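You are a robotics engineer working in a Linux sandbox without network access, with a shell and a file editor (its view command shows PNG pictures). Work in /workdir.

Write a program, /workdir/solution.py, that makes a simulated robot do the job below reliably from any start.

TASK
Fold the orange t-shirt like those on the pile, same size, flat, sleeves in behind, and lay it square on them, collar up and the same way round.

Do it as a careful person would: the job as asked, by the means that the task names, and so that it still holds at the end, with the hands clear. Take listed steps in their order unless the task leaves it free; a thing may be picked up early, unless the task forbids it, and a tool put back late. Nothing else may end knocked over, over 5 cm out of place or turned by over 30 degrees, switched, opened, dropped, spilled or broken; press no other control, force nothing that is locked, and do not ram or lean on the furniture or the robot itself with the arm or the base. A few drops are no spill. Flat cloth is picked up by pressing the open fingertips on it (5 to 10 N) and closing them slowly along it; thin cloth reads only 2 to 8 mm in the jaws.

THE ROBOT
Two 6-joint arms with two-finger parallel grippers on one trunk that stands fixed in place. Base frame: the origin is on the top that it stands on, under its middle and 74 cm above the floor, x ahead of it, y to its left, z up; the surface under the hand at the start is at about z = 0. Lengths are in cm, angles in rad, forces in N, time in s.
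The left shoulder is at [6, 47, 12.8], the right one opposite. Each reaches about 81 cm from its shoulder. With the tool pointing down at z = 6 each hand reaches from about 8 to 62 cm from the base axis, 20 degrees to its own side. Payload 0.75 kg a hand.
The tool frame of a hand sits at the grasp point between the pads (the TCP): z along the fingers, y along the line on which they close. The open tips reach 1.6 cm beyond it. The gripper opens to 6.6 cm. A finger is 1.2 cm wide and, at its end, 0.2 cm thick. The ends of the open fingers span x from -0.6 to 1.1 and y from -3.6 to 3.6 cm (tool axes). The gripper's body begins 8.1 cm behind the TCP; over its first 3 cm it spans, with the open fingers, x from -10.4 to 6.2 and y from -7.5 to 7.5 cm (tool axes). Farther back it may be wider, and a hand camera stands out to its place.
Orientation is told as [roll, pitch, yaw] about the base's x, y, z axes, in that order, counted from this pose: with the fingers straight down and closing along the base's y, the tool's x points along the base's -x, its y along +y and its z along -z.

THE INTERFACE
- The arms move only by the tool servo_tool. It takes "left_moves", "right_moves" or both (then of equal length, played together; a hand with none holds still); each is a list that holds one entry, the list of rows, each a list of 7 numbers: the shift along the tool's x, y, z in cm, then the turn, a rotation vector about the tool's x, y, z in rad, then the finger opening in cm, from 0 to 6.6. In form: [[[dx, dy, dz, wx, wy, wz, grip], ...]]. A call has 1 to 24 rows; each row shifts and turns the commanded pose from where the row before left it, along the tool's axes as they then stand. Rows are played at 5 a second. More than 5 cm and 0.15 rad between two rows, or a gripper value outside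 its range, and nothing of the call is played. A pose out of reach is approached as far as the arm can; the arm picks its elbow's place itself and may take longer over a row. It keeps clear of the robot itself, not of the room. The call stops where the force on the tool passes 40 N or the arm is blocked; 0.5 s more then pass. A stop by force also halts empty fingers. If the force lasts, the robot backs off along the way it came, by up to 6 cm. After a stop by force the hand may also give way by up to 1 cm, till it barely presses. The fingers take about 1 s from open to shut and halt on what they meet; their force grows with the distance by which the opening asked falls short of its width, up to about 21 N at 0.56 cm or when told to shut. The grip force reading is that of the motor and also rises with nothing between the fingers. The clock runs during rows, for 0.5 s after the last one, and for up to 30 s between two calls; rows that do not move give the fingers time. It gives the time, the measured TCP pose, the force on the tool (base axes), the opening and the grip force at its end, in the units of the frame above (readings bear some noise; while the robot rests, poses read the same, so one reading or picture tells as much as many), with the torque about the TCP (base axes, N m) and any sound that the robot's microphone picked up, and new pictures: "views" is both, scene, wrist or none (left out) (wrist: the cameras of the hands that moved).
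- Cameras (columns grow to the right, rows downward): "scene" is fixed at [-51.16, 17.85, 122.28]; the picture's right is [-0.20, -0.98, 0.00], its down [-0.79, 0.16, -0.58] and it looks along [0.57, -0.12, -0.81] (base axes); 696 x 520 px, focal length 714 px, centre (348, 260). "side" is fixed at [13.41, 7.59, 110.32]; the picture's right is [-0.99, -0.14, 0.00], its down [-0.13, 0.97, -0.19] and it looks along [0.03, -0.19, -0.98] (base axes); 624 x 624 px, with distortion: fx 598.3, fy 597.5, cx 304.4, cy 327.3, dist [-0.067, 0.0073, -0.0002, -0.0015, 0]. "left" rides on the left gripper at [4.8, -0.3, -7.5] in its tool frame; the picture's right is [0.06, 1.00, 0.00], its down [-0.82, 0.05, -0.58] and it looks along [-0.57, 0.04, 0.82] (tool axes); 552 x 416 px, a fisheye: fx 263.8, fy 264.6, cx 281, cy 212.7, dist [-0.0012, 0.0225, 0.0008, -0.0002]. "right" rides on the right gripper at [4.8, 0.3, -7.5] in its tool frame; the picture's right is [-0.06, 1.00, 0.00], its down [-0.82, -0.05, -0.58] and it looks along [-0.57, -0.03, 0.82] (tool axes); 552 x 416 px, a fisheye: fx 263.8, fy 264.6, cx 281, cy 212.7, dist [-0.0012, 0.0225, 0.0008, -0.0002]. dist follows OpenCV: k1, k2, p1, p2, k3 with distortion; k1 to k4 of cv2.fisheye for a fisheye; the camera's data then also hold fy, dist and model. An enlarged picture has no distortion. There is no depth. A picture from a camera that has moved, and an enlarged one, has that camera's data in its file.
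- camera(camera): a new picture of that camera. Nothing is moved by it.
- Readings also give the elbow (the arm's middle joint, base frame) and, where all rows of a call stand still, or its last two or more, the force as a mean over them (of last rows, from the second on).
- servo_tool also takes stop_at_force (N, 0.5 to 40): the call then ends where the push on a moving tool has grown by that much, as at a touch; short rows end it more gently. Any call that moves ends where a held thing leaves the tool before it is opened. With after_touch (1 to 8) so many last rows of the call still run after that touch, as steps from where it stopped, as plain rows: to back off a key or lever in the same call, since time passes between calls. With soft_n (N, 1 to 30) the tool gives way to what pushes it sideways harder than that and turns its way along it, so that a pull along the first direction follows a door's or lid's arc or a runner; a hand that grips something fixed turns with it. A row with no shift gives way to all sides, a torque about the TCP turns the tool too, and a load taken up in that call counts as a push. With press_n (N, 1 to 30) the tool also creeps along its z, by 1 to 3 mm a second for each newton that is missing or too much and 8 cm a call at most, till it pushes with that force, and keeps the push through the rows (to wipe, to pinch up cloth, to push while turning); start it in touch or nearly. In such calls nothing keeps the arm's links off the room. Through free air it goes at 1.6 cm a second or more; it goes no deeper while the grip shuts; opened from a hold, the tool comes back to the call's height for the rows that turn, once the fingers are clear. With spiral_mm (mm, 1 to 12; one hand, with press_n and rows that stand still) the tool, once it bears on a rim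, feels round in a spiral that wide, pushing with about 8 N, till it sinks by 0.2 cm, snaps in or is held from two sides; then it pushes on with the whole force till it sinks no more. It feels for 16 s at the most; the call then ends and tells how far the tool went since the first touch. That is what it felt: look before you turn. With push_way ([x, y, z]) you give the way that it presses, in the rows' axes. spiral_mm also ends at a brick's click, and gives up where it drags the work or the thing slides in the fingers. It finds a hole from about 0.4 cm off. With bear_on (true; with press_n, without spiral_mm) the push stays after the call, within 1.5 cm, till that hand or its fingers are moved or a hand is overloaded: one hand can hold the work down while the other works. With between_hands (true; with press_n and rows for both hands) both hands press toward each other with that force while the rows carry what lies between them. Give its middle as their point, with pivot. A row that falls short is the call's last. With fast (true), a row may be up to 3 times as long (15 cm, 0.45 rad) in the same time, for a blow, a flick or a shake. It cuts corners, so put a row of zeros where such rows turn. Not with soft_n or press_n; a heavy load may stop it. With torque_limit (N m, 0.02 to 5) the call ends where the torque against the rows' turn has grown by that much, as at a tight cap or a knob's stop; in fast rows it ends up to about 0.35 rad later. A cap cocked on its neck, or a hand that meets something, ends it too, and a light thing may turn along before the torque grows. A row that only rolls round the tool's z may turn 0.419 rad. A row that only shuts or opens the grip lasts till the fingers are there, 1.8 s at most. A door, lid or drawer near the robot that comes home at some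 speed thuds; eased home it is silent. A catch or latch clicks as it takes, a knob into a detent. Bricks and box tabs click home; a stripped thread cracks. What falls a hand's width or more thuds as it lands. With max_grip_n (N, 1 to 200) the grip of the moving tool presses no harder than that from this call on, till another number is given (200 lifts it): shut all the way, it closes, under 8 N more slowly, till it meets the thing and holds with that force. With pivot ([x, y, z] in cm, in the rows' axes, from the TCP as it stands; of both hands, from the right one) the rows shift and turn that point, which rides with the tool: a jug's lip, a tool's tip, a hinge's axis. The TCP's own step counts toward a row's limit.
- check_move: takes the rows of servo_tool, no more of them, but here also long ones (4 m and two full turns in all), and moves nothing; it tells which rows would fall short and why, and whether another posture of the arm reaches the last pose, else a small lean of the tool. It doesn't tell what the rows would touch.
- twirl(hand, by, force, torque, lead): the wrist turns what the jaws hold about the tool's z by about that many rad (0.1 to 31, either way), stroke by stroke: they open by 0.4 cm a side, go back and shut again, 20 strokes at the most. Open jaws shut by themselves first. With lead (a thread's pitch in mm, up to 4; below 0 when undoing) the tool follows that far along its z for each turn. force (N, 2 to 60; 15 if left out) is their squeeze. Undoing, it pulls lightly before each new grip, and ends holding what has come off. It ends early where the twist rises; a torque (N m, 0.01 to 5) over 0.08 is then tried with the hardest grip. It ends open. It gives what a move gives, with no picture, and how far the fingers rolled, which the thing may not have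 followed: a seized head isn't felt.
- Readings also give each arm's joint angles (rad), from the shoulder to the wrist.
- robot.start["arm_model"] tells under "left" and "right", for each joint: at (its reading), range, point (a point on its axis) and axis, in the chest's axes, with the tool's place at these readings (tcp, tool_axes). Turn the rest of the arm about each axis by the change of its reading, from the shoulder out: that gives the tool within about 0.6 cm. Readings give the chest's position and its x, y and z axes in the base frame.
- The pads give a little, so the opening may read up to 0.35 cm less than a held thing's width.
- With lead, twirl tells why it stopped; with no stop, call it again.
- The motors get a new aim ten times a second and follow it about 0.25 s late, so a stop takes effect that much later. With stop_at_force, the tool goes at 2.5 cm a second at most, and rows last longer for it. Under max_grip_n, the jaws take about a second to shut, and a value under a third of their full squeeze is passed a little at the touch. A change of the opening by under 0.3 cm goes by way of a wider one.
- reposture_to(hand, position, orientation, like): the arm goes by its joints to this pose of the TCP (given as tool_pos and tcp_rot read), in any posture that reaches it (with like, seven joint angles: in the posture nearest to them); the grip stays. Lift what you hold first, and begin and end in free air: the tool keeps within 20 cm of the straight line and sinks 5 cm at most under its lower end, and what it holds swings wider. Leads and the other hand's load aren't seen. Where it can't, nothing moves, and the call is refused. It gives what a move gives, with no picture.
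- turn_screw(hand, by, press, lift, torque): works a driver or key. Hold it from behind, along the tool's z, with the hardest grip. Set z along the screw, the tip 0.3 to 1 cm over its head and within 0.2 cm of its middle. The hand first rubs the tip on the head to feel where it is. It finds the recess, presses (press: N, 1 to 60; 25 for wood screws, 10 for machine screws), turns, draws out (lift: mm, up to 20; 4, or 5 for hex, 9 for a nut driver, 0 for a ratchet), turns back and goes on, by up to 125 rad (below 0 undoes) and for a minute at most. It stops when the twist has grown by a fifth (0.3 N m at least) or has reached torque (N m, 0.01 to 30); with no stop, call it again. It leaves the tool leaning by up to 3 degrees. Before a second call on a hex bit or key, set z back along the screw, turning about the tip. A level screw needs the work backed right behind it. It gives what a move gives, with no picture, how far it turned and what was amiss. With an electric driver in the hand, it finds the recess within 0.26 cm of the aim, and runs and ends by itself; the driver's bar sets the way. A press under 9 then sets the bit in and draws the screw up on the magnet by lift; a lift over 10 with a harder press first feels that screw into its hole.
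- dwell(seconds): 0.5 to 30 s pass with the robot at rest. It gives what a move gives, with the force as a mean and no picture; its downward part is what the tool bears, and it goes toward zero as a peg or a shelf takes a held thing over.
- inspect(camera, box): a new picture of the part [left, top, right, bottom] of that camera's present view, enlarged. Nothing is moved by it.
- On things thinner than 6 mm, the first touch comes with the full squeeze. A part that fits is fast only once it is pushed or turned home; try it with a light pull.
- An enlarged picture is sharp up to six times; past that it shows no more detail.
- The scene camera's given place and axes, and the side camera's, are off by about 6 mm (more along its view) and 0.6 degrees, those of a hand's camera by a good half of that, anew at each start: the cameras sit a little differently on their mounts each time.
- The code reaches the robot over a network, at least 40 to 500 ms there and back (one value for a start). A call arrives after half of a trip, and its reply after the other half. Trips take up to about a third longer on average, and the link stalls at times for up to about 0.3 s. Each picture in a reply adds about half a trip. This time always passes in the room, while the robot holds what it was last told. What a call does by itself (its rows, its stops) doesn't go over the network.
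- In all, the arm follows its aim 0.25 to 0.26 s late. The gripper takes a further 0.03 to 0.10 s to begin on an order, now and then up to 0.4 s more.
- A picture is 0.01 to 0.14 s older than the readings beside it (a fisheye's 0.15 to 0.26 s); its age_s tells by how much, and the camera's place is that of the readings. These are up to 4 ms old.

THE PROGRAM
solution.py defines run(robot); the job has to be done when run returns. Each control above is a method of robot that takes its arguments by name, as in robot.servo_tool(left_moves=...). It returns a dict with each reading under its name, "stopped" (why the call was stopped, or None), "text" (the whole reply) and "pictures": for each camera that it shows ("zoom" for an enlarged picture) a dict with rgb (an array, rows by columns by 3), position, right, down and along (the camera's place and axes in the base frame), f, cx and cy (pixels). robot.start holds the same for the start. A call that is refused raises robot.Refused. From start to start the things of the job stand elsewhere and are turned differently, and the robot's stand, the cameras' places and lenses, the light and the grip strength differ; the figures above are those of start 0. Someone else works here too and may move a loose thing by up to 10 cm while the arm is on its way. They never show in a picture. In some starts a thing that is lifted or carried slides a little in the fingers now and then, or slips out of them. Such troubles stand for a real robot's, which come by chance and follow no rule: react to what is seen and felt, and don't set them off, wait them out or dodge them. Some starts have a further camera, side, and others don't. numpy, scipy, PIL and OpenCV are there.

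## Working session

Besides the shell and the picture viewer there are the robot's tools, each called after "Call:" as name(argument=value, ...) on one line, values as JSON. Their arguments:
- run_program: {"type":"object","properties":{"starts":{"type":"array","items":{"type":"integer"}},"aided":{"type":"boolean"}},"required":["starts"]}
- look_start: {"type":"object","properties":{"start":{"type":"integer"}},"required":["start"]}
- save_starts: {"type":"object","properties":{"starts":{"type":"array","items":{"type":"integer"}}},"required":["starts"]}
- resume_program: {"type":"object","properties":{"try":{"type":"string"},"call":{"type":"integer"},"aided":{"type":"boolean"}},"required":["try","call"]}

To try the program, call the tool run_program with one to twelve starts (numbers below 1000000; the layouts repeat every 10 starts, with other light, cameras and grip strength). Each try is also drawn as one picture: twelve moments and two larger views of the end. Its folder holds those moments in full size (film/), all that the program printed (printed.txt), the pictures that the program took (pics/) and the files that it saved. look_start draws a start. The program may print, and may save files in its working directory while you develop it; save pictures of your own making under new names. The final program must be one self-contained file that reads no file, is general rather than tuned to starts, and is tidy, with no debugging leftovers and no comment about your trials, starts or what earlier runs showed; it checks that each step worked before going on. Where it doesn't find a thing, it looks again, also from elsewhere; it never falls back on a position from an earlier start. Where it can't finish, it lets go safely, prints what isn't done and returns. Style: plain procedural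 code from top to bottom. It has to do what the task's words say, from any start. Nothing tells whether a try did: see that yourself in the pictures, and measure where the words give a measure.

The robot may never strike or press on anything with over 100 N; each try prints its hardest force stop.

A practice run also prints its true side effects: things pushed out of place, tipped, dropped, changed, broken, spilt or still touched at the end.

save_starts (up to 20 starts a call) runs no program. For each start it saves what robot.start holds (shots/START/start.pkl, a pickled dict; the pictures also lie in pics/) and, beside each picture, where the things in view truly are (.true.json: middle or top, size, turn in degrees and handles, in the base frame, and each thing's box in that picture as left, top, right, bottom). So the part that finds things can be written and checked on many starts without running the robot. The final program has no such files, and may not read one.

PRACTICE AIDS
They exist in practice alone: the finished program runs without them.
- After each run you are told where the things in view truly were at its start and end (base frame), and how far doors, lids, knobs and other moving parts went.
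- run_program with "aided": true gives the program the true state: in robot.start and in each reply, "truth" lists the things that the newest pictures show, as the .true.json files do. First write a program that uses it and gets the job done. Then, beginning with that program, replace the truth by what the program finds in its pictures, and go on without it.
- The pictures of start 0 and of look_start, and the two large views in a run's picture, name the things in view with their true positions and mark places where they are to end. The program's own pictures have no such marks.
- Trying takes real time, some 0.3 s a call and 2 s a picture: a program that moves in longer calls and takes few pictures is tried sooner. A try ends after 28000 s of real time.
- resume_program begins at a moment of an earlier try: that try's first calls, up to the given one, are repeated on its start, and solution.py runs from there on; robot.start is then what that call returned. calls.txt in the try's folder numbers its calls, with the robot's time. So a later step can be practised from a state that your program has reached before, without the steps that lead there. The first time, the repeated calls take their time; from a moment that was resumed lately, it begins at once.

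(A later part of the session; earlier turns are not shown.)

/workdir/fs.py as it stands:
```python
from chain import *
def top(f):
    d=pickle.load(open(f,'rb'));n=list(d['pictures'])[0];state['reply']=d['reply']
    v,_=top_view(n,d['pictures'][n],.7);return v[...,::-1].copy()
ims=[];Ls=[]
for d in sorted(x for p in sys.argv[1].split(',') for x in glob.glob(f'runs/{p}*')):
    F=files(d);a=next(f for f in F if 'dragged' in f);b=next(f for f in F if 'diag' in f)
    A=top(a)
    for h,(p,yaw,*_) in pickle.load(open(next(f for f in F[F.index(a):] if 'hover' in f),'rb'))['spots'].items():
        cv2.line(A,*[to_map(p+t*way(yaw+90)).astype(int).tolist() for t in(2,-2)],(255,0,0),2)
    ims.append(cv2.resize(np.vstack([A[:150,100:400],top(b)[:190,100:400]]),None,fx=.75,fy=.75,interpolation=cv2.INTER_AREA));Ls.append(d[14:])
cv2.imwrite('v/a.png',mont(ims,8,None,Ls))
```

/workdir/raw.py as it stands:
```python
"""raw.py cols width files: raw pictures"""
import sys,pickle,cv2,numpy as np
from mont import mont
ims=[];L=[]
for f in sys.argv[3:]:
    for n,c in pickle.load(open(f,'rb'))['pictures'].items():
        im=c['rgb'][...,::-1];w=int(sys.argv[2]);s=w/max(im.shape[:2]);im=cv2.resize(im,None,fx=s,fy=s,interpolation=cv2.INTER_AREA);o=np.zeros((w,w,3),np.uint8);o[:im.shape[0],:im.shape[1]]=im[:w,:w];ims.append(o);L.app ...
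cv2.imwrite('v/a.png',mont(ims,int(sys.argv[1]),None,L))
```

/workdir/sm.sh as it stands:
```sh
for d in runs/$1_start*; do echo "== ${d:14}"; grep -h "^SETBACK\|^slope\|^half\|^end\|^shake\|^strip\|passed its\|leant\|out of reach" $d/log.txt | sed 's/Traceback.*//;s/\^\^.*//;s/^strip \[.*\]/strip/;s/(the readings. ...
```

Call:
run_program(starts=[320,321,322,323,324,325,326,327,328,329,335,337])

```text
start 320: the program ran to its end; ended at 250 s after 104 calls; force stops 0; side effects: none; picture: runs/029_start320/film.png
truly, at the start (base frame, cm): orange t-shirt middle [11.1, 21.4, 2.6], its own corners (two of the hem, then the upper outer ends) [[12.9, 20.7, 0.1], [9.5, 26.5, 0.1], [7.3, 30.1, 0.5], [17.8, 14.1, 0.1]], the middle of its top edge [11.1, 32.9, 0.1], 24% lying open; wool dryer ball middle [51.4, -43.0, 3.3], turned -94.0 degrees
truly, at the end (base frame, cm): orange t-shirt middle [20.0, -9.4, 5.4], its own corners (two of the hem, then the upper outer ends) [[24.9, -4.0, 4.7], [29.9, -8.7, 4.8], [21.0, -10.8, 4.6], [21.1, -7.3, 4.7]], the middle of its top edge [30.5, -4.8, 4.3], 28% lying open; shirt basket middle [25.4, 72.0, 3.8], turned 0.0 degrees; wool dryer ball middle [51.4, -43.0, 3.3], turned -94.0 degrees; folded blue t-shirt middle [21.4, -9.1, 3.1], turned -64.0 degrees; wool dryer ball middle [50.4, 73.0, 3.3], turned -93.0 degrees; folded teal t-shirt middle [22.1, -8.6, 1.0], turned -66.0 degrees
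The orange shirt lies folded on the pile.

start 321: the program ran to its end; ended at 230 s after 101 calls; force stops 1, the hardest at 51 N; side effects: none; picture: runs/029_start321/film.png
truly, at the start (base frame, cm): orange t-shirt middle [11.1, 21.4, 2.6], its own corners (two of the hem, then the upper outer ends) [[12.9, 20.7, 0.1], [9.5, 26.5, 0.1], [7.3, 30.1, 0.5], [17.8, 14.1, 0.1]], the middle of its top edge [11.1, 32.9, 0.1], 24% lying open; wool dryer ball middle [51.4, -43.0, 3.3], turned -94.0 degrees; folded blue t-shirt middle [22.7, -12.1, 3.1], turned -59.0 degrees; folded teal t-shirt middle [23.3, -11.6, 1.0], turned -62.0 degrees; shirt basket middle [25.4, 72.0, 3.8], turned 0.0 degrees
truly, at the end (base frame, cm): orange t-shirt middle [22.0, -12.7, 5.6], its own corners (two of the hem, then the upper outer ends) [[27.7, -3.3, 5.3], [32.2, -15.4, 4.5], [24.2, -10.7, 4.7], [17.5, -11.8, 5.6]], the middle of its top edge [31.2, -6.9, 4.3], 27% lying open; shirt basket middle [25.4, 72.0, 3.8], turned 0.0 degrees; wool dryer ball middle [51.4, -43.0, 3.3], turned -94.0 degrees; folded blue t-shirt middle [22.7, -12.1, 3.1], turned -59.0 degrees; folded teal t-shirt middle [23.3, -11.6, 1.0], turned -62.0 degrees; wool dryer ball middle [50.4, 73.0, 3.3], turned -93.0 degrees
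The orange shirt lies folded on the pile.

start 322: the program ran to its end; ended at 186 s after 88 calls; force stops 0; side effects: none; picture: runs/029_start322/film.png
truly, at the start (base frame, cm): orange t-shirt middle [11.1, 21.4, 2.6], its own corners (two of the hem, then the upper outer ends) [[12.9, 20.7, 0.1], [9.5, 26.5, 0.1], [7.3, 30.1, 0.5], [17.8, 14.1, 0.1]], the middle of its top edge [11.1, 32.9, 0.1], 24% lying open; folded blue t-shirt middle [18.6, -14.0, 3.1], turned -95.0 degrees; folded teal t-shirt middle [19.6, -14.2, 1.0], turned -98.0 degrees; shirt basket middle [25.4, 72.0, 3.8], turned 0.0 degrees
truly, at the end (base frame, cm): orange t-shirt middle [29.2, 13.8, 1.0], its own corners (two of the hem, then the upper outer ends) [[45.1, 3.4, 4.0], [45.1, 4.4, 1.0], [19.2, 11.6, 2.0], [22.9, 22.1, 2.6]], the middle of its top edge [11.5, 22.1, 0.2], 42% lying open; shirt basket middle [25.4, 72.0, 3.8], turned 0.0 degrees; wool dryer ball middle [51.4, -43.0, 3.3], turned -94.0 degrees; folded blue t-shirt middle [18.6, -14.0, 3.1], turned -95.0 degrees; folded teal t-shirt middle [19.6, -14.2, 1.0], turned -98.0 degrees; wool dryer ball middle [50.4, 73.0, 3.3], turned -93.0 degrees
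Not done: the orange shirt does not lie neatly folded on the pile, because the sides did not fold straight.

start 323: the program ran to its end; ended at 204 s after 95 calls; force stops 0; side effects: none; picture: runs/029_start323/film.png
truly, at the start (base frame, cm): orange t-shirt middle [11.1, 21.4, 2.6], its own corners (two of the hem, then the upper outer ends) [[12.9, 20.7, 0.1], [9.5, 26.5, 0.1], [7.3, 30.1, 0.5], [17.8, 14.1, 0.1]], the middle of its top edge [11.1, 32.9, 0.1], 24% lying open; wool dryer ball middle [51.4, -43.0, 3.3], turned -94.0 degrees; shirt basket middle [25.4, 72.0, 3.8], turned 0.0 degrees; wool dryer ball middle [50.4, 73.0, 3.3], turned -93.0 degrees; folded blue t-shirt middle [20.0, -15.9, 3.1], turned -109.0 degrees; folded teal t-shirt middle [20.9, -15.7, 1.0], turned -111.0 degrees
truly, at the end (base frame, cm): orange t-shirt middle [19.9, -15.7, 5.7], its own corners (two of the hem, then the upper outer ends) [[29.1, -15.7, 5.6], [24.7, -24.8, 4.7], [26.4, -17.6, 5.7], [22.6, -11.6, 5.4]], the middle of its top edge [30.2, -18.9, 4.3], 28% lying open; shirt basket middle [25.4, 72.0, 3.8], turned 0.0 degrees; wool dryer ball middle [51.4, -43.0, 3.3], turned -94.0 degrees; folded blue t-shirt middle [20.0, -15.9, 3.1], turned -109.0 degrees; folded teal t-shirt middle [20.9, -15.7, 1.0], turned -111.0 degrees; wool dryer ball middle [50.4, 73.0, 3.3], turned -93.0 degrees
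The orange shirt lies folded on the pile.

start 324: the program ran to its end; ended at 220 s after 113 calls; force stops 0; side effects: none; picture: runs/029_start324/film.png
truly, at the start (base frame, cm): orange t-shirt middle [11.1, 21.4, 2.6], its own corners (two of the hem, then the upper outer ends) [[12.9, 20.7, 0.1], [9.5, 26.5, 0.1], [7.3, 30.1, 0.5], [17.8, 14.1, 0.1]], the middle of its top edge [11.1, 32.9, 0.1], 24% lying open; wool dryer ball middle [51.4, -43.0, 3.3], turned -94.0 degrees; folded blue t-shirt middle [16.3, -16.0, 3.1], turned -95.0 degrees; folded teal t-shirt middle [17.3, -16.2, 1.0], turned -98.0 degrees
truly, at the end (base frame, cm): orange t-shirt middle [15.7, -14.5, 5.7], its own corners (two of the hem, then the upper outer ends) [[20.3, -13.0, 6.5], [22.1, -16.8, 6.0], [14.7, -14.9, 4.8], [18.9, -6.6, 5.1]], the middle of its top edge [27.3, -15.7, 4.3], 26% lying open; shirt basket middle [25.4, 72.0, 3.8], turned 0.0 degrees; wool dryer ball middle [51.4, -43.0, 3.3], turned -94.0 degrees; folded blue t-shirt middle [16.3, -16.0, 3.1], turned -95.0 degrees; folded teal t-shirt middle [17.3, -16.2, 1.0], turned -98.0 degrees
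The orange shirt lies folded on the pile.

start 325: the program ran to its end; ended at 251 s after 115 calls; force stops 0; side effects: none; picture: runs/029_start325/film.png
truly, at the start (base frame, cm): orange t-shirt middle [11.1, 21.4, 2.6], its own corners (two of the hem, then the upper outer ends) [[12.9, 20.7, 0.1], [9.5, 26.5, 0.1], [7.3, 30.1, 0.5], [17.8, 14.1, 0.1]], the middle of its top edge [11.1, 32.9, 0.1], 24% lying open; wool dryer ball middle [51.4, -43.0, 3.3], turned -94.0 degrees
truly, at the end (base frame, cm): orange t-shirt middle [17.2, -3.4, 5.5], its own corners (two of the hem, then the upper outer ends) [[21.6, 0.8, 4.7], [24.0, -6.2, 5.3], [21.6, -6.4, 5.0], [18.2, 1.0, 4.7]], the middle of its top edge [29.4, -3.9, 4.3], 29% lying open; shirt basket middle [25.4, 72.0, 3.8], turned 0.0 degrees; wool dryer ball middle [51.4, -43.0, 3.3], turned -94.0 degrees; wool dryer ball middle [50.4, 73.0, 3.3], turned -93.0 degrees; folded blue t-shirt middle [18.8, -3.5, 3.1], turned -85.0 degrees; folded teal t-shirt middle [20.0, -2.8, 1.0], turned -88.0 degrees
The orange shirt lies folded on the pile.

start 326: the program ran to its end; ended at 284 s after 121 calls; force stops 0; side effects: none; picture: runs/029_start326/film.png
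truly, at the start (base frame, cm): orange t-shirt middle [11.1, 21.4, 2.6], its own corners (two of the hem, then the upper outer ends) [[12.9, 20.7, 0.1], [9.5, 26.5, 0.1], [7.3, 30.1, 0.5], [17.8, 14.1, 0.1]], the middle of its top edge [11.1, 32.9, 0.1], 24% lying open; wool dryer ball middle [51.4, -43.0, 3.3], turned -94.0 degrees; folded blue t-shirt middle [19.9, -13.7, 3.1], turned -85.0 degrees; folded teal t-shirt middle [21.2, -12.9, 1.0], turned -88.0 degrees
truly, at the end (base frame, cm): orange t-shirt middle [19.2, -13.2, 5.5], its own corners (two of the hem, then the upper outer ends) [[23.6, -11.3, 5.7], [23.2, -17.0, 5.8], [22.0, -10.2, 5.5], [27.0, -6.9, 4.3]], the middle of its top edge [31.4, -12.7, 4.3], 29% lying open; shirt basket middle [25.4, 72.0, 3.8], turned 0.0 degrees; wool dryer ball middle [51.4, -43.0, 3.3], turned -94.0 degrees; folded blue t-shirt middle [19.9, -13.6, 3.1], turned -85.0 degrees; folded teal t-shirt middle [21.2, -12.9, 1.0], turned -88.0 degrees; wool dryer ball middle [50.4, 73.0, 3.3], turned -93.0 degrees
The orange shirt lies folded on the pile.

start 327: the program ran to its end; ended at 224 s after 100 calls; force stops 0; side effects: none; picture: runs/029_start327/film.png
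truly, at the start (base frame, cm): orange t-shirt middle [11.1, 21.4, 2.6], its own corners (two of the hem, then the upper outer ends) [[12.9, 20.7, 0.1], [9.5, 26.5, 0.1], [7.3, 30.1, 0.5], [17.8, 14.1, 0.1]], the middle of its top edge [11.1, 32.9, 0.1], 24% lying open; wool dryer ball middle [51.4, -43.0, 3.3], turned -94.0 degrees; shirt basket middle [25.4, 72.0, 3.8], turned 0.0 degrees
truly, at the end (base frame, cm): orange t-shirt middle [21.9, -3.0, 5.6], its own corners (two of the hem, then the upper outer ends) [[28.9, 1.6, 6.2], [30.9, -9.7, 4.3], [24.0, -4.1, 4.6], [22.4, 3.5, 5.1]], the middle of its top edge [32.1, -2.5, 4.3], 27% lying open; shirt basket middle [25.4, 72.0, 3.8], turned 0.0 degrees; wool dryer ball middle [51.4, -43.0, 3.3], turned -94.0 degrees; wool dryer ball middle [50.4, 73.0, 3.3], turned -93.0 degrees; folded blue t-shirt middle [22.2, -2.6, 3.1], turned -79.0 degrees
The orange shirt lies folded on the pile.

start 328: the program ran to its end; ended at 147 s after 58 calls; force stops 0; side effects: none; picture: runs/029_start328/film.png
truly, at the start (base frame, cm): orange t-shirt middle [11.1, 21.4, 2.6], its own corners (two of the hem, then the upper outer ends) [[12.9, 20.7, 0.1], [9.5, 26.5, 0.1], [7.3, 30.1, 0.5], [17.8, 14.1, 0.1]], the middle of its top edge [11.1, 32.9, 0.1], 24% lying open; wool dryer ball middle [51.4, -43.0, 3.3], turned -94.0 degrees; folded blue t-shirt middle [17.0, -17.8, 3.1], turned -109.0 degrees; folded teal t-shirt middle [17.9, -17.6, 1.0], turned -111.0 degrees
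truly, at the end (base frame, cm): orange t-shirt middle [36.7, 6.9, 0.7], its own corners (two of the hem, then the upper outer ends) [[52.7, 17.1, 0.2], [32.7, 27.7, 1.3], [50.2, 9.5, 1.1], [44.6, -14.0, 0.6]], the middle of its top edge [32.8, -8.7, 0.6], 54% lying open; shirt basket middle [25.4, 72.0, 3.8], turned 0.0 degrees; wool dryer ball middle [51.4, -43.0, 3.3], turned -94.0 degrees; folded blue t-shirt middle [17.0, -17.8, 3.1], turned -109.0 degrees; folded teal t-shirt middle [17.9, -17.6, 1.0], turned -111.0 degrees; wool dryer ball middle [50.4, 73.0, 3.3], turned -93.0 degrees
Not done: the orange shirt does not lie neatly folded on the pile, because the shirt did not open out on its front.

start 329: the program ran to its end; ended at 213 s after 99 calls; force stops 0; side effects: none; picture: runs/029_start329/film.png
truly, at the start (base frame, cm): orange t-shirt middle [11.1, 21.4, 2.6], its own corners (two of the hem, then the upper outer ends) [[12.9, 20.7, 0.1], [9.5, 26.5, 0.1], [7.3, 30.1, 0.5], [17.8, 14.1, 0.1]], the middle of its top edge [11.1, 32.9, 0.1], 24% lying open; wool dryer ball middle [51.4, -43.0, 3.3], turned -94.0 degrees; folded blue t-shirt middle [20.3, -12.7, 3.1], turned -100.0 degrees; folded teal t-shirt middle [21.3, -12.9, 1.0], turned -103.0 degrees
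truly, at the end (base frame, cm): orange t-shirt middle [19.1, -13.9, 5.5], its own corners (two of the hem, then the upper outer ends) [[23.9, -13.4, 5.7], [24.9, -20.4, 4.4], [22.8, -13.4, 6.4], [25.0, -6.8, 4.9]], the middle of its top edge [30.1, -17.5, 4.3], 27% lying open; shirt basket middle [25.4, 72.0, 3.8], turned 0.0 degrees; wool dryer ball middle [51.4, -43.0, 3.3], turned -94.0 degrees; folded blue t-shirt middle [20.3, -12.7, 3.1], turned -100.0 degrees; folded teal t-shirt middle [21.3, -12.9, 1.0], turned -103.0 degrees; wool dryer ball middle [50.4, 73.0, 3.3], turned -93.0 degrees
The orange shirt lies folded on the pile.

start 335: the program ran to its end; ended at 324 s after 141 calls; force stops 0; side effects: none; picture: runs/029_start335/film.png
truly, at the start (base frame, cm): orange t-shirt middle [11.1, 21.4, 2.6], its own corners (two of the hem, then the upper outer ends) [[12.9, 20.7, 0.1], [9.5, 26.5, 0.1], [7.3, 30.1, 0.5], [17.8, 14.1, 0.1]], the middle of its top edge [11.1, 32.9, 0.1], 24% lying open; wool dryer ball middle [51.4, -43.0, 3.3], turned -94.0 degrees; shirt basket middle [25.4, 72.0, 3.8], turned 0.0 degrees; wool dryer ball middle [50.4, 73.0, 3.3], turned -93.0 degrees
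truly, at the end (base frame, cm): orange t-shirt middle [18.5, -3.8, 5.5], its own corners (two of the hem, then the upper outer ends) [[26.4, 0.5, 5.0], [24.8, -9.8, 5.6], [19.8, -8.9, 6.0], [22.1, -1.2, 5.1]], the middle of its top edge [29.0, -1.7, 4.3], 28% lying open; shirt basket middle [25.4, 72.0, 3.8], turned 0.0 degrees; wool dryer ball middle [51.4, -43.0, 3.3], turned -94.0 degrees; wool dryer ball middle [50.4, 73.0, 3.3], turned -93.0 degrees; folded blue t-shirt middle [18.8, -3.5, 3.1], turned -85.0 degrees; folded teal t-shirt middle [20.0, -2.8, 1.0], turned -88.0 degrees
The orange shirt lies folded on the pile.

start 337: the program ran to its end; ended at 247 s after 109 calls; force stops 0; side effects: none; picture: runs/029_start337/film.png
truly, at the start (base frame, cm): orange t-shirt middle [11.1, 21.4, 2.6], its own corners (two of the hem, then the upper outer ends) [[12.9, 20.7, 0.1], [9.5, 26.5, 0.1], [7.3, 30.1, 0.5], [17.8, 14.1, 0.1]], the middle of its top edge [11.1, 32.9, 0.1], 24% lying open; wool dryer ball middle [51.4, -43.0, 3.3], turned -94.0 degrees; shirt basket middle [25.4, 72.0, 3.8], turned 0.0 degrees; wool dryer ball middle [50.4, 73.0, 3.3], turned -93.0 degrees
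truly, at the end (base frame, cm): orange t-shirt middle [21.9, -3.3, 5.3], its own corners (two of the hem, then the upper outer ends) [[27.2, -0.2, 5.8], [32.6, -7.7, 5.5], [26.7, -6.7, 4.7], [23.8, 1.5, 5.0]], the middle of its top edge [32.8, -1.9, 4.4], 29% lying open; shirt basket middle [25.4, 72.0, 3.8], turned 0.0 degrees; wool dryer ball middle [51.4, -43.0, 3.3], turned -94.0 degrees; wool dryer ball middle [50.4, 73.0, 3.3], turned -93.0 degrees; folded blue t-shirt middle [22.3, -2.6, 3.1], turned -79.0 degrees
Not done: the orange shirt does not lie neatly folded on the pile, because the fold came loose on the way to the pile.
```

```bash
cd /workdir; bash sm.sh 029 150; grep -B4 -A4 "passed its" runs/029_start321/log.txt | cut -c1-220;grep -h "^strip\|^shifted\|^pinched\|^flat" runs/029_start322/log.txt; python3 chain.py 029 0 12; cp v/a.png v/b.png; python3 fs.py 029
```

```text
== 320
shake left False (0.1, -0.25);strip 0.5 1.0;slope -2.8;slope -4.7;half [46.3, 10.2, -19.2] 22.6 19.5 fill 85.7;end [-0.0, -0.2] 0.4 22.7 18.9 fill 93.3 edges [[-0.0, -0.2], [-0.0, 0.2]] collar -0.2;
== 321
shake left False (0.1, -0.25);strip -0.8 -0.0;  TEXT ['stops so far: 1, the hardest at 51 N', 'stopped in row 4 (left hand): the force on the tool passed its limit at 51 N ;slope -3.3;slope 0.5;half [43.6, 12.6, -23.6] 22.6 19.0 fill 84.8;end [0.2, -0.5] -0.2 22.4 19.5 fill 88.5 edges [[0.2, -0.3], [-0.1, 0.8]] collar 0.2;
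== 322
shake left False (0.1, -0.25);strip 0.9 1.0;SETBACK the sides did not fold straight ;
== 323
shake left False (0.1, -0.25);strip -0.3 0.5;slope -2.4;slope -1.3;half [41.5, 1.6, -35.8] 22.1 20.1 fill 87.8;end [0.8, -0.3] -0.0 21.9 21.2 fill 86.1 edges [[0.4, 0.9], [-1.2, 1.4]] collar 0.4;
== 324
shake left False (0.1, -0.25);strip 2.1 1.8;slope -2.8;slope -12.8;half [43.0, 3.6, -21.6] 23.0 18.8 fill 87.6;end [0.6, 1.4] 4.1 23.2 19.0 fill 87.5 edges [[1.2, 2.0], [0.1, -1.3]] collar -1.0;
== 325
shake left False (0.1, -0.25);strip -0.1 0.1;slope -1.8;slope 1.3;half [47.9, 11.5, -25.9] 24.6 19.0 fill 83.0;end [-0.2, 0.2] -5.9 23.8 20.2 fill 87.6 edges [[0.7, 0.4], [0.5, 1.2]] collar -0.4;
== 326
shake left False (0.1, -0.25);shake left False (1.0, 0.0);strip -0.3 0.2;slope 2.6;slope -0.2;half [46.3, 7.6, -32.7] 23.8 18.5 fill 84.6;end [0.5, -0.3] 1.6 23.9 18.5 fill 92.3 edges [[1.0, -0.1], [0.2, 0.1]] collar 1.6;
== 327
shake left False (0.1, -0.25);strip 1.8 1.0;slope 0.7;slope 5.2;half [44.4, 13.9, -25.9] 21.3 19.6 fill 89.3;end [0.4, -0.7] 1.4 21.7 19.9 fill 89.1 edges [[-0.1, 0.0], [-0.9, 1.1]] collar -1.3;
== 328
shake left False (0.1, -0.25);shake left False (1.0, 0.0);SETBACK the shirt did not open out on its front ;
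== 329
shake left False (0.1, -0.25);strip 0.7 1.0;slope -1.8;slope 10.4;half [42.9, 9.2, -34.7] 21.4 18.7 fill 86.5;end [0.8, -1.7] -4.6 22.7 18.8 fill 88.3 edges [[1.1, -1.7], [-0.3, 1.7]] collar -0.7;
== 335
shake left False (0.1, -0.25);shake left False (1.0, 0.0);shake left False (1.0, 0.0);strip -1.7 -1.2;slope 0.9;slope 4.0;half [46.1, 12.3, -30.5] 22.6 19.8 fill 87.8;end [0.6, -0.3] -1.6 22.4 19.9 fill 91.7 edges [[0.6, 0.1], [-0.7, 1.0]] collar 1.7;
== 337
shake left False (0.1, -0.25);strip 1.2 0.4;slope -1.5;slope 2.5;half [46.0, 13.5, -26.9] 22.3 20.7 fill 86.2;end [0.3, -0.7] -3.5 23.2 21.5 fill 85.6 edges [[0.8, -0.0], [-0.3, 2.4]] collar 0.1;SETBACK the fold came loose on the way to the pile ;
shift left [-0.6, 0.4] mismatch 1.6 of 116.9
shift right [0.4, -1.4] mismatch 2.1 of 118.0
  [1337s 162.2] l [15.2, 30.5, 0.4, 75.2, 0.0, 0.0, 5.8] err [0.7, 0.0, -0.1] F [0.0, 3.6, 13.6] gap 5.8
  [1337s 162.2] r [12.0, 16.9, -0.3, 85.1, 2.9, 33.9, 5.8] err [0.3, 0.4, 0.7] F [-0.9, 0.0, 11.2] gap 5.8
  TEXT ['stops so far: 1, the hardest at 51 N', 'stopped in row 4 (left hand): the force on the tool passed its limit at 51 N (the readings are from after the stop); the commanded pose is now the measured one']
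  [1353s 163.8] l [15.2, 30.5, 0.0, 75.2, 0.0, 0.0, 2.9] err [0.3, -0.2, 0.2] F [-3.5, 0.0, 4.2] gap 5.4
  [1353s 163.8] r [12.0, 16.9, -0.5, 85.1, 2.9, 33.9, 2.9] err [1.5, 0.5, 0.9] F [0.9, 1.0, 2.4] gap 2.9
  TEXT ['stops so far: 1, the hardest at 51 N']
  [1378s 166.3] l [15.6, 30.3, 0.2, 75.2, 0.0, 0.0, 0.0] err [0.5, -0.2, 0.1] F [-1.1, 2.5, 12.6] gap 0.4
flat [30.8, 13.6, 153.1] 48.2
pinched at [6.0, 15.5] [-18.4, 17.5] line 8.3
shifted [30.7, 13.2, 153.7] 36.6 [4.8, 5.4, 6.1, 6.8, 7.5, 7.8, 8.0, 8.0, 8.0, 7.8, 7.7]
pinched at [6.5, -18.3] line -8.4
shifted [30.9, 13.7, 154.6] [-14.7, -13.1, -11.0, -9.2, -8.9, -8.7, -8.4, -8.5, -8.5, -8.8, -9.0]
pinched at [-16.4, -14.1] line -6.4
shifted [30.9, 13.6, 154.0] [-15.9, -15.2, -14.2, -12.3, -10.3, -10.0, -9.6, -9.2, -9.0, -9.1, -9.2]
pinched at [-16.2, -14.7] line -6.4
shifted [30.9, 13.7, 154.0] [-5.8, -6.0, -6.7, -7.2, -7.8, -8.6, -9.1, -9.1, -9.1, -9.1, -9.1]
strip [9.8, 10.7, 12.3, 14.0, 15.3, 16.5, 17.2, 17.1, 17.0, 16.8, 16.6] 0.9 1.0
```

View /workdir/v/b.png

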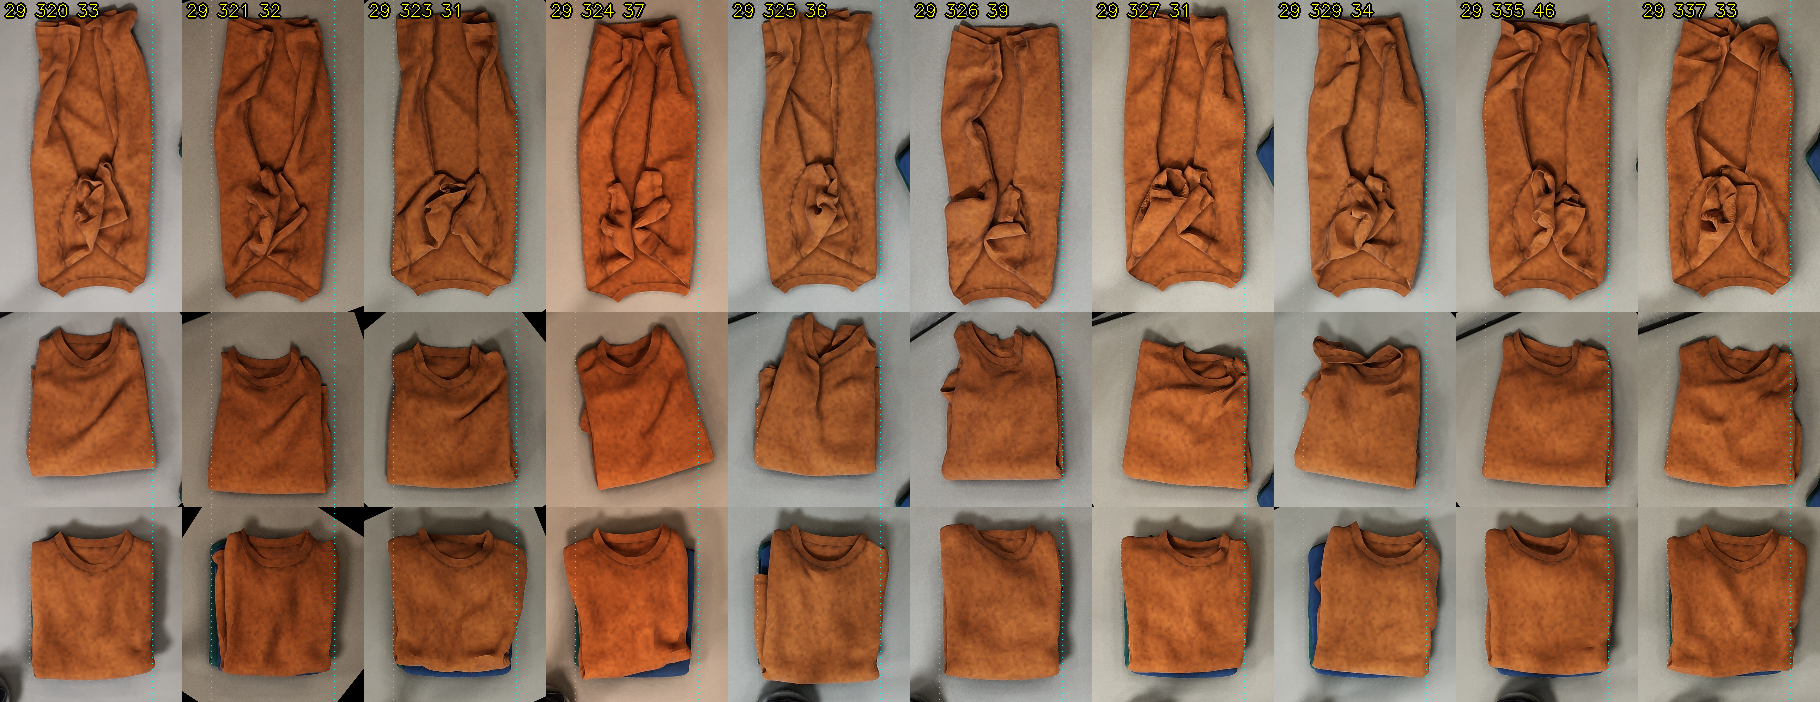

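View /workdir/v/a.png

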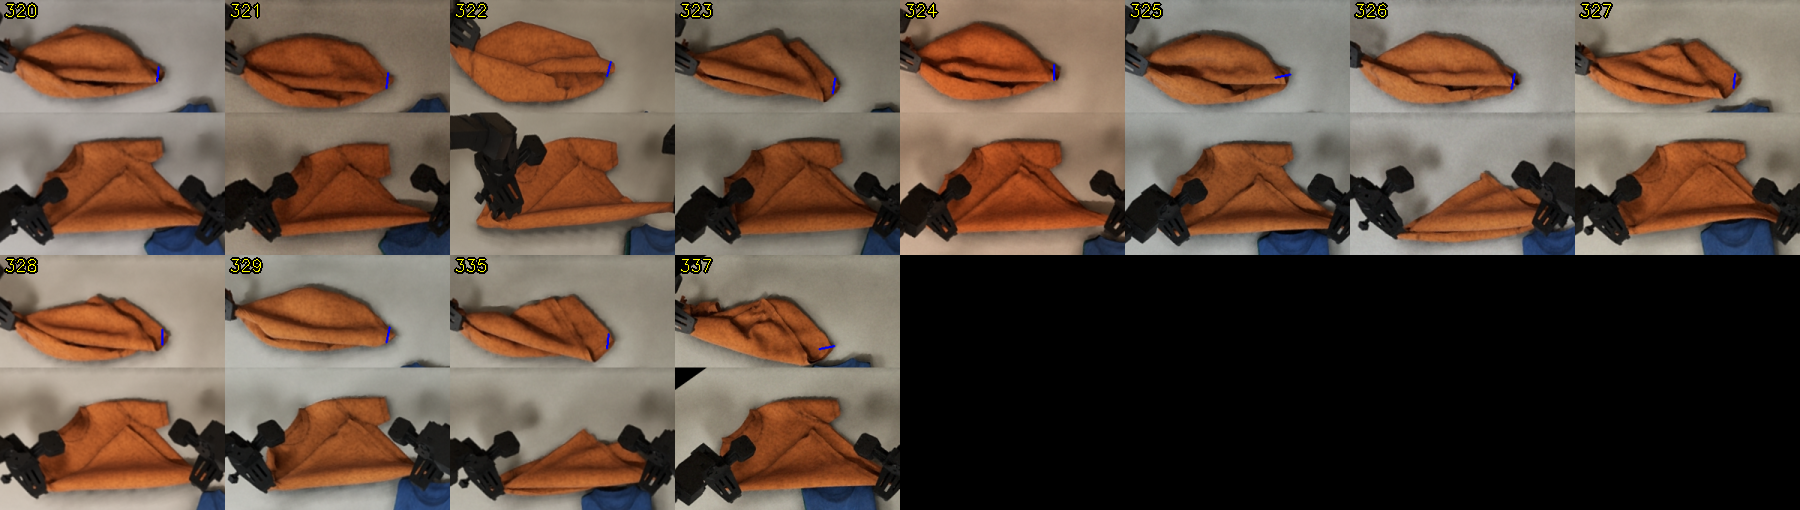

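```bash
cd /workdir; for d in runs/019_start* runs/027_start* runs/029_start*; do echo -n "${d:5} "; grep -m1 -B2 "^span" $d/log.txt | sed 's/.*\] \([lr]\) \[\([^,]*,[^,]*\),.*err \(\[[^]]*\]\).*gap/\1 \2 \3/' | tr '\n' ' '; grep -m1 "^cuff" $d/log.txt; done; grep -n -A22 "^def shake_out\|^def lay_in_front" old/src_019/g_steps.py | cut -c1-190; python3 rs2.py 029 0 12; python3 raw.py 4 450 runs/029_start322/s*_{flat,side}.pkl 2>&1 | tail -1; cp v/a.png v/b.png;  python3 rs2.py 029 0 12
```

```text
019_start200 l 47.0, 31.0 [-0.1, -1.1, -0.7] 0.5 r 47.0, -17.0 [-0.3, 1.1, -1.8] 0.3 span 46.2 cuff [33.3, 8.7, 46.1] 69.4
019_start201 l 47.0, 31.0 [-0.1, -1.0, -0.8] 0.5 r 47.0, -17.0 [-0.6, 1.2, -1.1] 0.3 span 46.1 cuff [30.1, 9.6, 44.8] 27.4
019_start202 l 47.0, 30.0 [-0.1, -1.1, -1.1] 0.4 r 47.0, -16.0 [-0.3, 1.2, -1.2] 0.3 span 43.8 cuff [32.5, 8.6, 46.3] 49.7
019_start203 l 47.0, 30.0 [0.2, -1.0, -1.3] 0.4 r 47.0, -16.0 [-0.1, 1.0, -1.5] 0.3 span 44.6 cuff [32.9, 8.1, 45.5] 40.1
019_start204 l 47.0, 33.0 [0.0, -0.8, -1.3] 0.4 r 47.0, -19.0 [-0.0, 0.9, -1.8] 0.2 span 51 cuff [31.7, 4.6, 39.6] 63.0
019_start205 l 47.0, 30.0 [0.0, -1.2, -1.0] 0.4 r 47.0, -16.0 [-0.4, 1.4, -1.5] 0.4 span 43.3 cuff [31.7, 7.3, 48.4] 65.9
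019_start206 l 47.0, 31.0 [-0.1, -0.8, -0.6] 0.3 r 47.0, -17.0 [-0.4, 1.1, -1.6] 0.3 span 46.7 cuff [32.5, 9.1, 43.8] 52.1
019_start207 l 47.0, 30.0 [0.4, -0.7, -1.0] 0.3 r 47.0, -16.0 [-0.1, 1.0, -1.2] 0.3 span 45.0 cuff [32.8, 8.8, 48.6] 48.6
019_start208 l 47.0, 30.0 [0.2, -0.8, -0.8] 0.4 r 47.0, -16.0 [0.0, 1.1, -1.4] 0.4 span 44.9 cuff [31.3, 8.9, 42.5] 27.8
019_start209 l 47.0, 31.0 [0.2, -0.8, -0.9] 0.6 r 47.0, -17.0 [-0.2, 1.2, -1.5] 0.3 span 46.5 cuff [32.0, 8.0, 45.7] 57.6
019_start210 l 47.0, 31.0 [0.2, -0.9, -1.0] 0.3 r 47.0, -17.0 [-0.4, 1.0, -1.5] 0.4 span 46.7 cuff [31.8, 9.3, 43.6] 47.6
019_start211 l 47.0, 32.0 [0.3, -1.0, -1.0] 0.5 r 47.0, -18.0 [-0.4, 1.3, -1.3] 0.3 span 47.9 cuff [29.7, 10.3, -13.8] 67.7
027_start300 l 47.0, 30.0 [0.1, -0.8, -0.7] 0.4 r 47.0, -16.0 [-0.0, 1.3, -1.4] 0.2 span 44.3 cuff [20.3, 4.2, 70.0] 52.9 3.2
027_start301 l 47.0, 31.0 [0.2, -0.9, -1.1] 0.4 r 47.0, -17.0 [-0.4, 1.2, -1.6] 0.4 span 46.4 cuff [31.2, 9.7, 43.3] 46.8 195.4
027_start302 l 47.0, 31.0 [0.3, -0.8, -0.9] 0.4 r 47.0, -17.0 [-0.5, 1.2, -1.8] 0.2 span 46.5 cuff [33.9, 9.6, 43.9] 33.9 257.8
027_start303 l 47.0, 30.0 [0.2, -0.8, -1.0] 0.4 r 47.0, -16.0 [-0.3, 1.0, -1.2] 0.4 span 45.0 cuff [19.7, 5.2, 63.7] 33.4 1.2
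027_start304 l 47.0, 32.0 [0.2, -0.9, -1.0] 0.5 r 47.0, -18.0 [-0.3, 1.2, -1.1] 0.2 span 48.3 cuff [32.0, 10.0, 40.3] 33.3 211.4
027_start305 l 47.0, 31.0 [0.4, -0.8, -1.1] 0.4 r 47.0, -17.0 [-0.4, 1.0, -1.4] 0.3 span 47.0 cuff [32.8, 9.0, 40.8] 54.2 234.8
027_start306 l 47.0, 32.0 [0.2, -0.9, -0.9] 0.4 r 47.0, -18.0 [-0.1, 1.0, -1.4] 0.2 span 48.8 cuff [32.5, 10.2, 44.2] 36.6 223.4
027_start307 l 47.0, 28.5 [0.4, -1.2, -1.1] 0.3 r 47.0, -14.5 [-0.2, 1.4, -1.7] 0.3 span 40.3 cuff [32.3, 7.9, 53.4] 55.4 191.1
027_start308 l 47.0, 32.0 [0.3, -1.1, -1.1] 0.4 r 47.0, -18.0 [-0.4, 1.2, -1.6] 0.3 span 47.9 cuff [31.4, 9.5, 43.9] 33.5 195.8
027_start309 l 47.0, 30.0 [0.2, -0.8, -1.2] 0.6 r 47.0, -16.0 [-0.0, 1.0, -1.2] 0.3 span 45.0 cuff [33.0, 9.1, 46.1] 72.1 214.6
027_start310 l 47.0, 33.0 [0.2, -1.2, -1.4] 0.4 r 47.0, -19.0 [-0.1, 1.1, -2.0] 0.1 span 50.0 cuff [29.8, 11.3, -11.8] 110.8 169.2
027_start311 l 47.0, 31.0 [0.3, -1.1, -1.1] 0.6 r 47.0, -17.0 [-0.4, 1.1, -1.2] 0.2 span 46.2 cuff [31.6, 8.2, 39.9] 38.4 210.0
029_start320 l 47.0, 31.0 [-0.1, -0.8, -1.0] 0.4 r 47.0, -17.0 [-0.3, 0.9, -1.7] 0.3 span 47.1 cuff [33.6, 9.8, 46.4] 61.8 239.0
029_start321 l 47.0, 32.0 [0.1, -0.9, -0.9] 0.4 r 47.0, -18.0 [-0.2, 1.3, -1.3] 0.2 span 48.0 cuff [30.6, 9.8, 42.9] 29.9 193.9
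029_start322 l 47.0, 31.0 [0.4, -1.1, -1.0] 0.5 r 47.0, -17.0 [-0.5, 0.9, -2.1] 0.2 span 46.5 cuff [31.8, 9.2, 43.8] 56.8 222.1
029_start323 l 47.0, 30.0 [0.2, -0.8, -1.1] 0.3 r 47.0, -16.0 [0.0, 1.1, -1.2] 0.2 span 44.9 cuff [32.7, 8.7, 45.6] 50.4 220.8
029_start324 l 47.0, 32.0 [0.3, -0.9, -0.9] 0.3 r 47.0, -18.0 [-0.3, 1.2, -1.5] 0.2 span 48.3 cuff [32.8, 11.0, 42.6] 48.9 235.0
029_start325 l 47.0, 30.0 [0.2, -1.0, -1.1] 0.3 r 47.0, -16.0 [-0.3, 1.0, -1.4] 0.3 span 44.6 cuff [32.6, 8.5, 46.6] 66.9 208.9
029_start326 l 47.0, 30.0 [0.3, -0.8, -1.1] 0.6 r 47.0, -16.0 [-0.1, 1.1, -1.4] 0.4 span 44.6 cuff [20.1, 2.5, -50.9] 37.4 1.6
029_start327 l 47.0, 31.0 [0.3, -0.7, -1.0] 0.4 r 47.0, -17.0 [-0.2, 1.1, -1.4] 0.4 span 46.9 cuff [33.6, 7.8, 46.3] 56.5 231.4
029_start328 l 47.0, 31.0 [0.1, -0.7, -0.7] 0.4 r 47.0, -17.0 [-0.1, 1.0, -1.5] 0.2 span 47.1 cuff [31.5, 9.6, 41.6] 66.6 197.7
029_start329 l 47.0, 31.0 [0.2, -1.0, -0.9] 0.6 r 47.0, -17.0 [-0.2, 1.0, -1.8] 0.3 span 46.6 cuff [31.8, 9.5, 46.0] 51.4 199.0
029_start335 l 47.0, 30.0 [0.1, -0.9, -1.0] 0.5 r 47.0, -16.0 [-0.1, 1.0, -1.6] 0.3 span 44.7 cuff [19.9, 5.3, 64.7] 45.2 0.4
029_start337 l 47.0, 30.0 [0.2, -1.1, -1.3] 0.3 r 47.0, -16.0 [-0.4, 1.0, -1.6] 0.2 span 44.4 cuff [32.3, 8.4, 49.0] 58.1 192.5
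71:def lay_in_front(spans, track):
72-    """Hang the shirt between the hands and lay it down with its lower end pointing away."""
73-    carry({hand: [at(z=16), at(point, track[0][1] + 3, yaw, (0, 0))] for (hand, point), yaw in zip(pair(FRONT, 0, spans[0] - 6).items(), (-55, 55))})
74-    span = stretch(FRONT, 0, spans)
75-    say("span", span)  #dbg
76-    lay(pair(np.array([30, FRONT[1]]), 0, span - 1.5), 180, track)
77-
78-
79:def shake_out(handled):
80-    """Work from corner to corner until the shirt lies on its front with the hem spread out."""
81-    caught = [hand for hand in HANDS if handled and snagged(hand)]
82-    turn_over = False
83-    if not caught:
84-        state["label"] = "start"  #dbg
85-        shirt = find_shirt()
86-        turn_over = not handled or shows_print(shirt)
87-        grasp(lambda shirt: loose_tip(shirt, turn_over), shirt, gap=5, height=1.0)
88-        caught = [hand for hand in HANDS if holds(hand)]
89-    say("shake", caught, turn_over)  #dbg
90-    if not handled:
91-        state["shift"][other(caught[0])] = state["shift"][caught[0]]
92-    draw_out(caught[0])
93-    if not turn_over:
94-        let_go(caught[:1])
95-        step_aside(caught[:1])
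96-        draw_out(other(caught[0]))
97-    lay_in_front((43, 46, 48, 50, 52), [(24, 30, 0), (24, 27, 0), (19, 22, 0), (12.5, 14, 0), (4, 4.5, 0), (1, 2, 0)])
98-    state["label"] = "diag"  #dbg
99-    shirt = find_shirt()
100-    if not shows_hem(shirt, 22):
101-        let_go(free_cuff(shirt))
7
7
```

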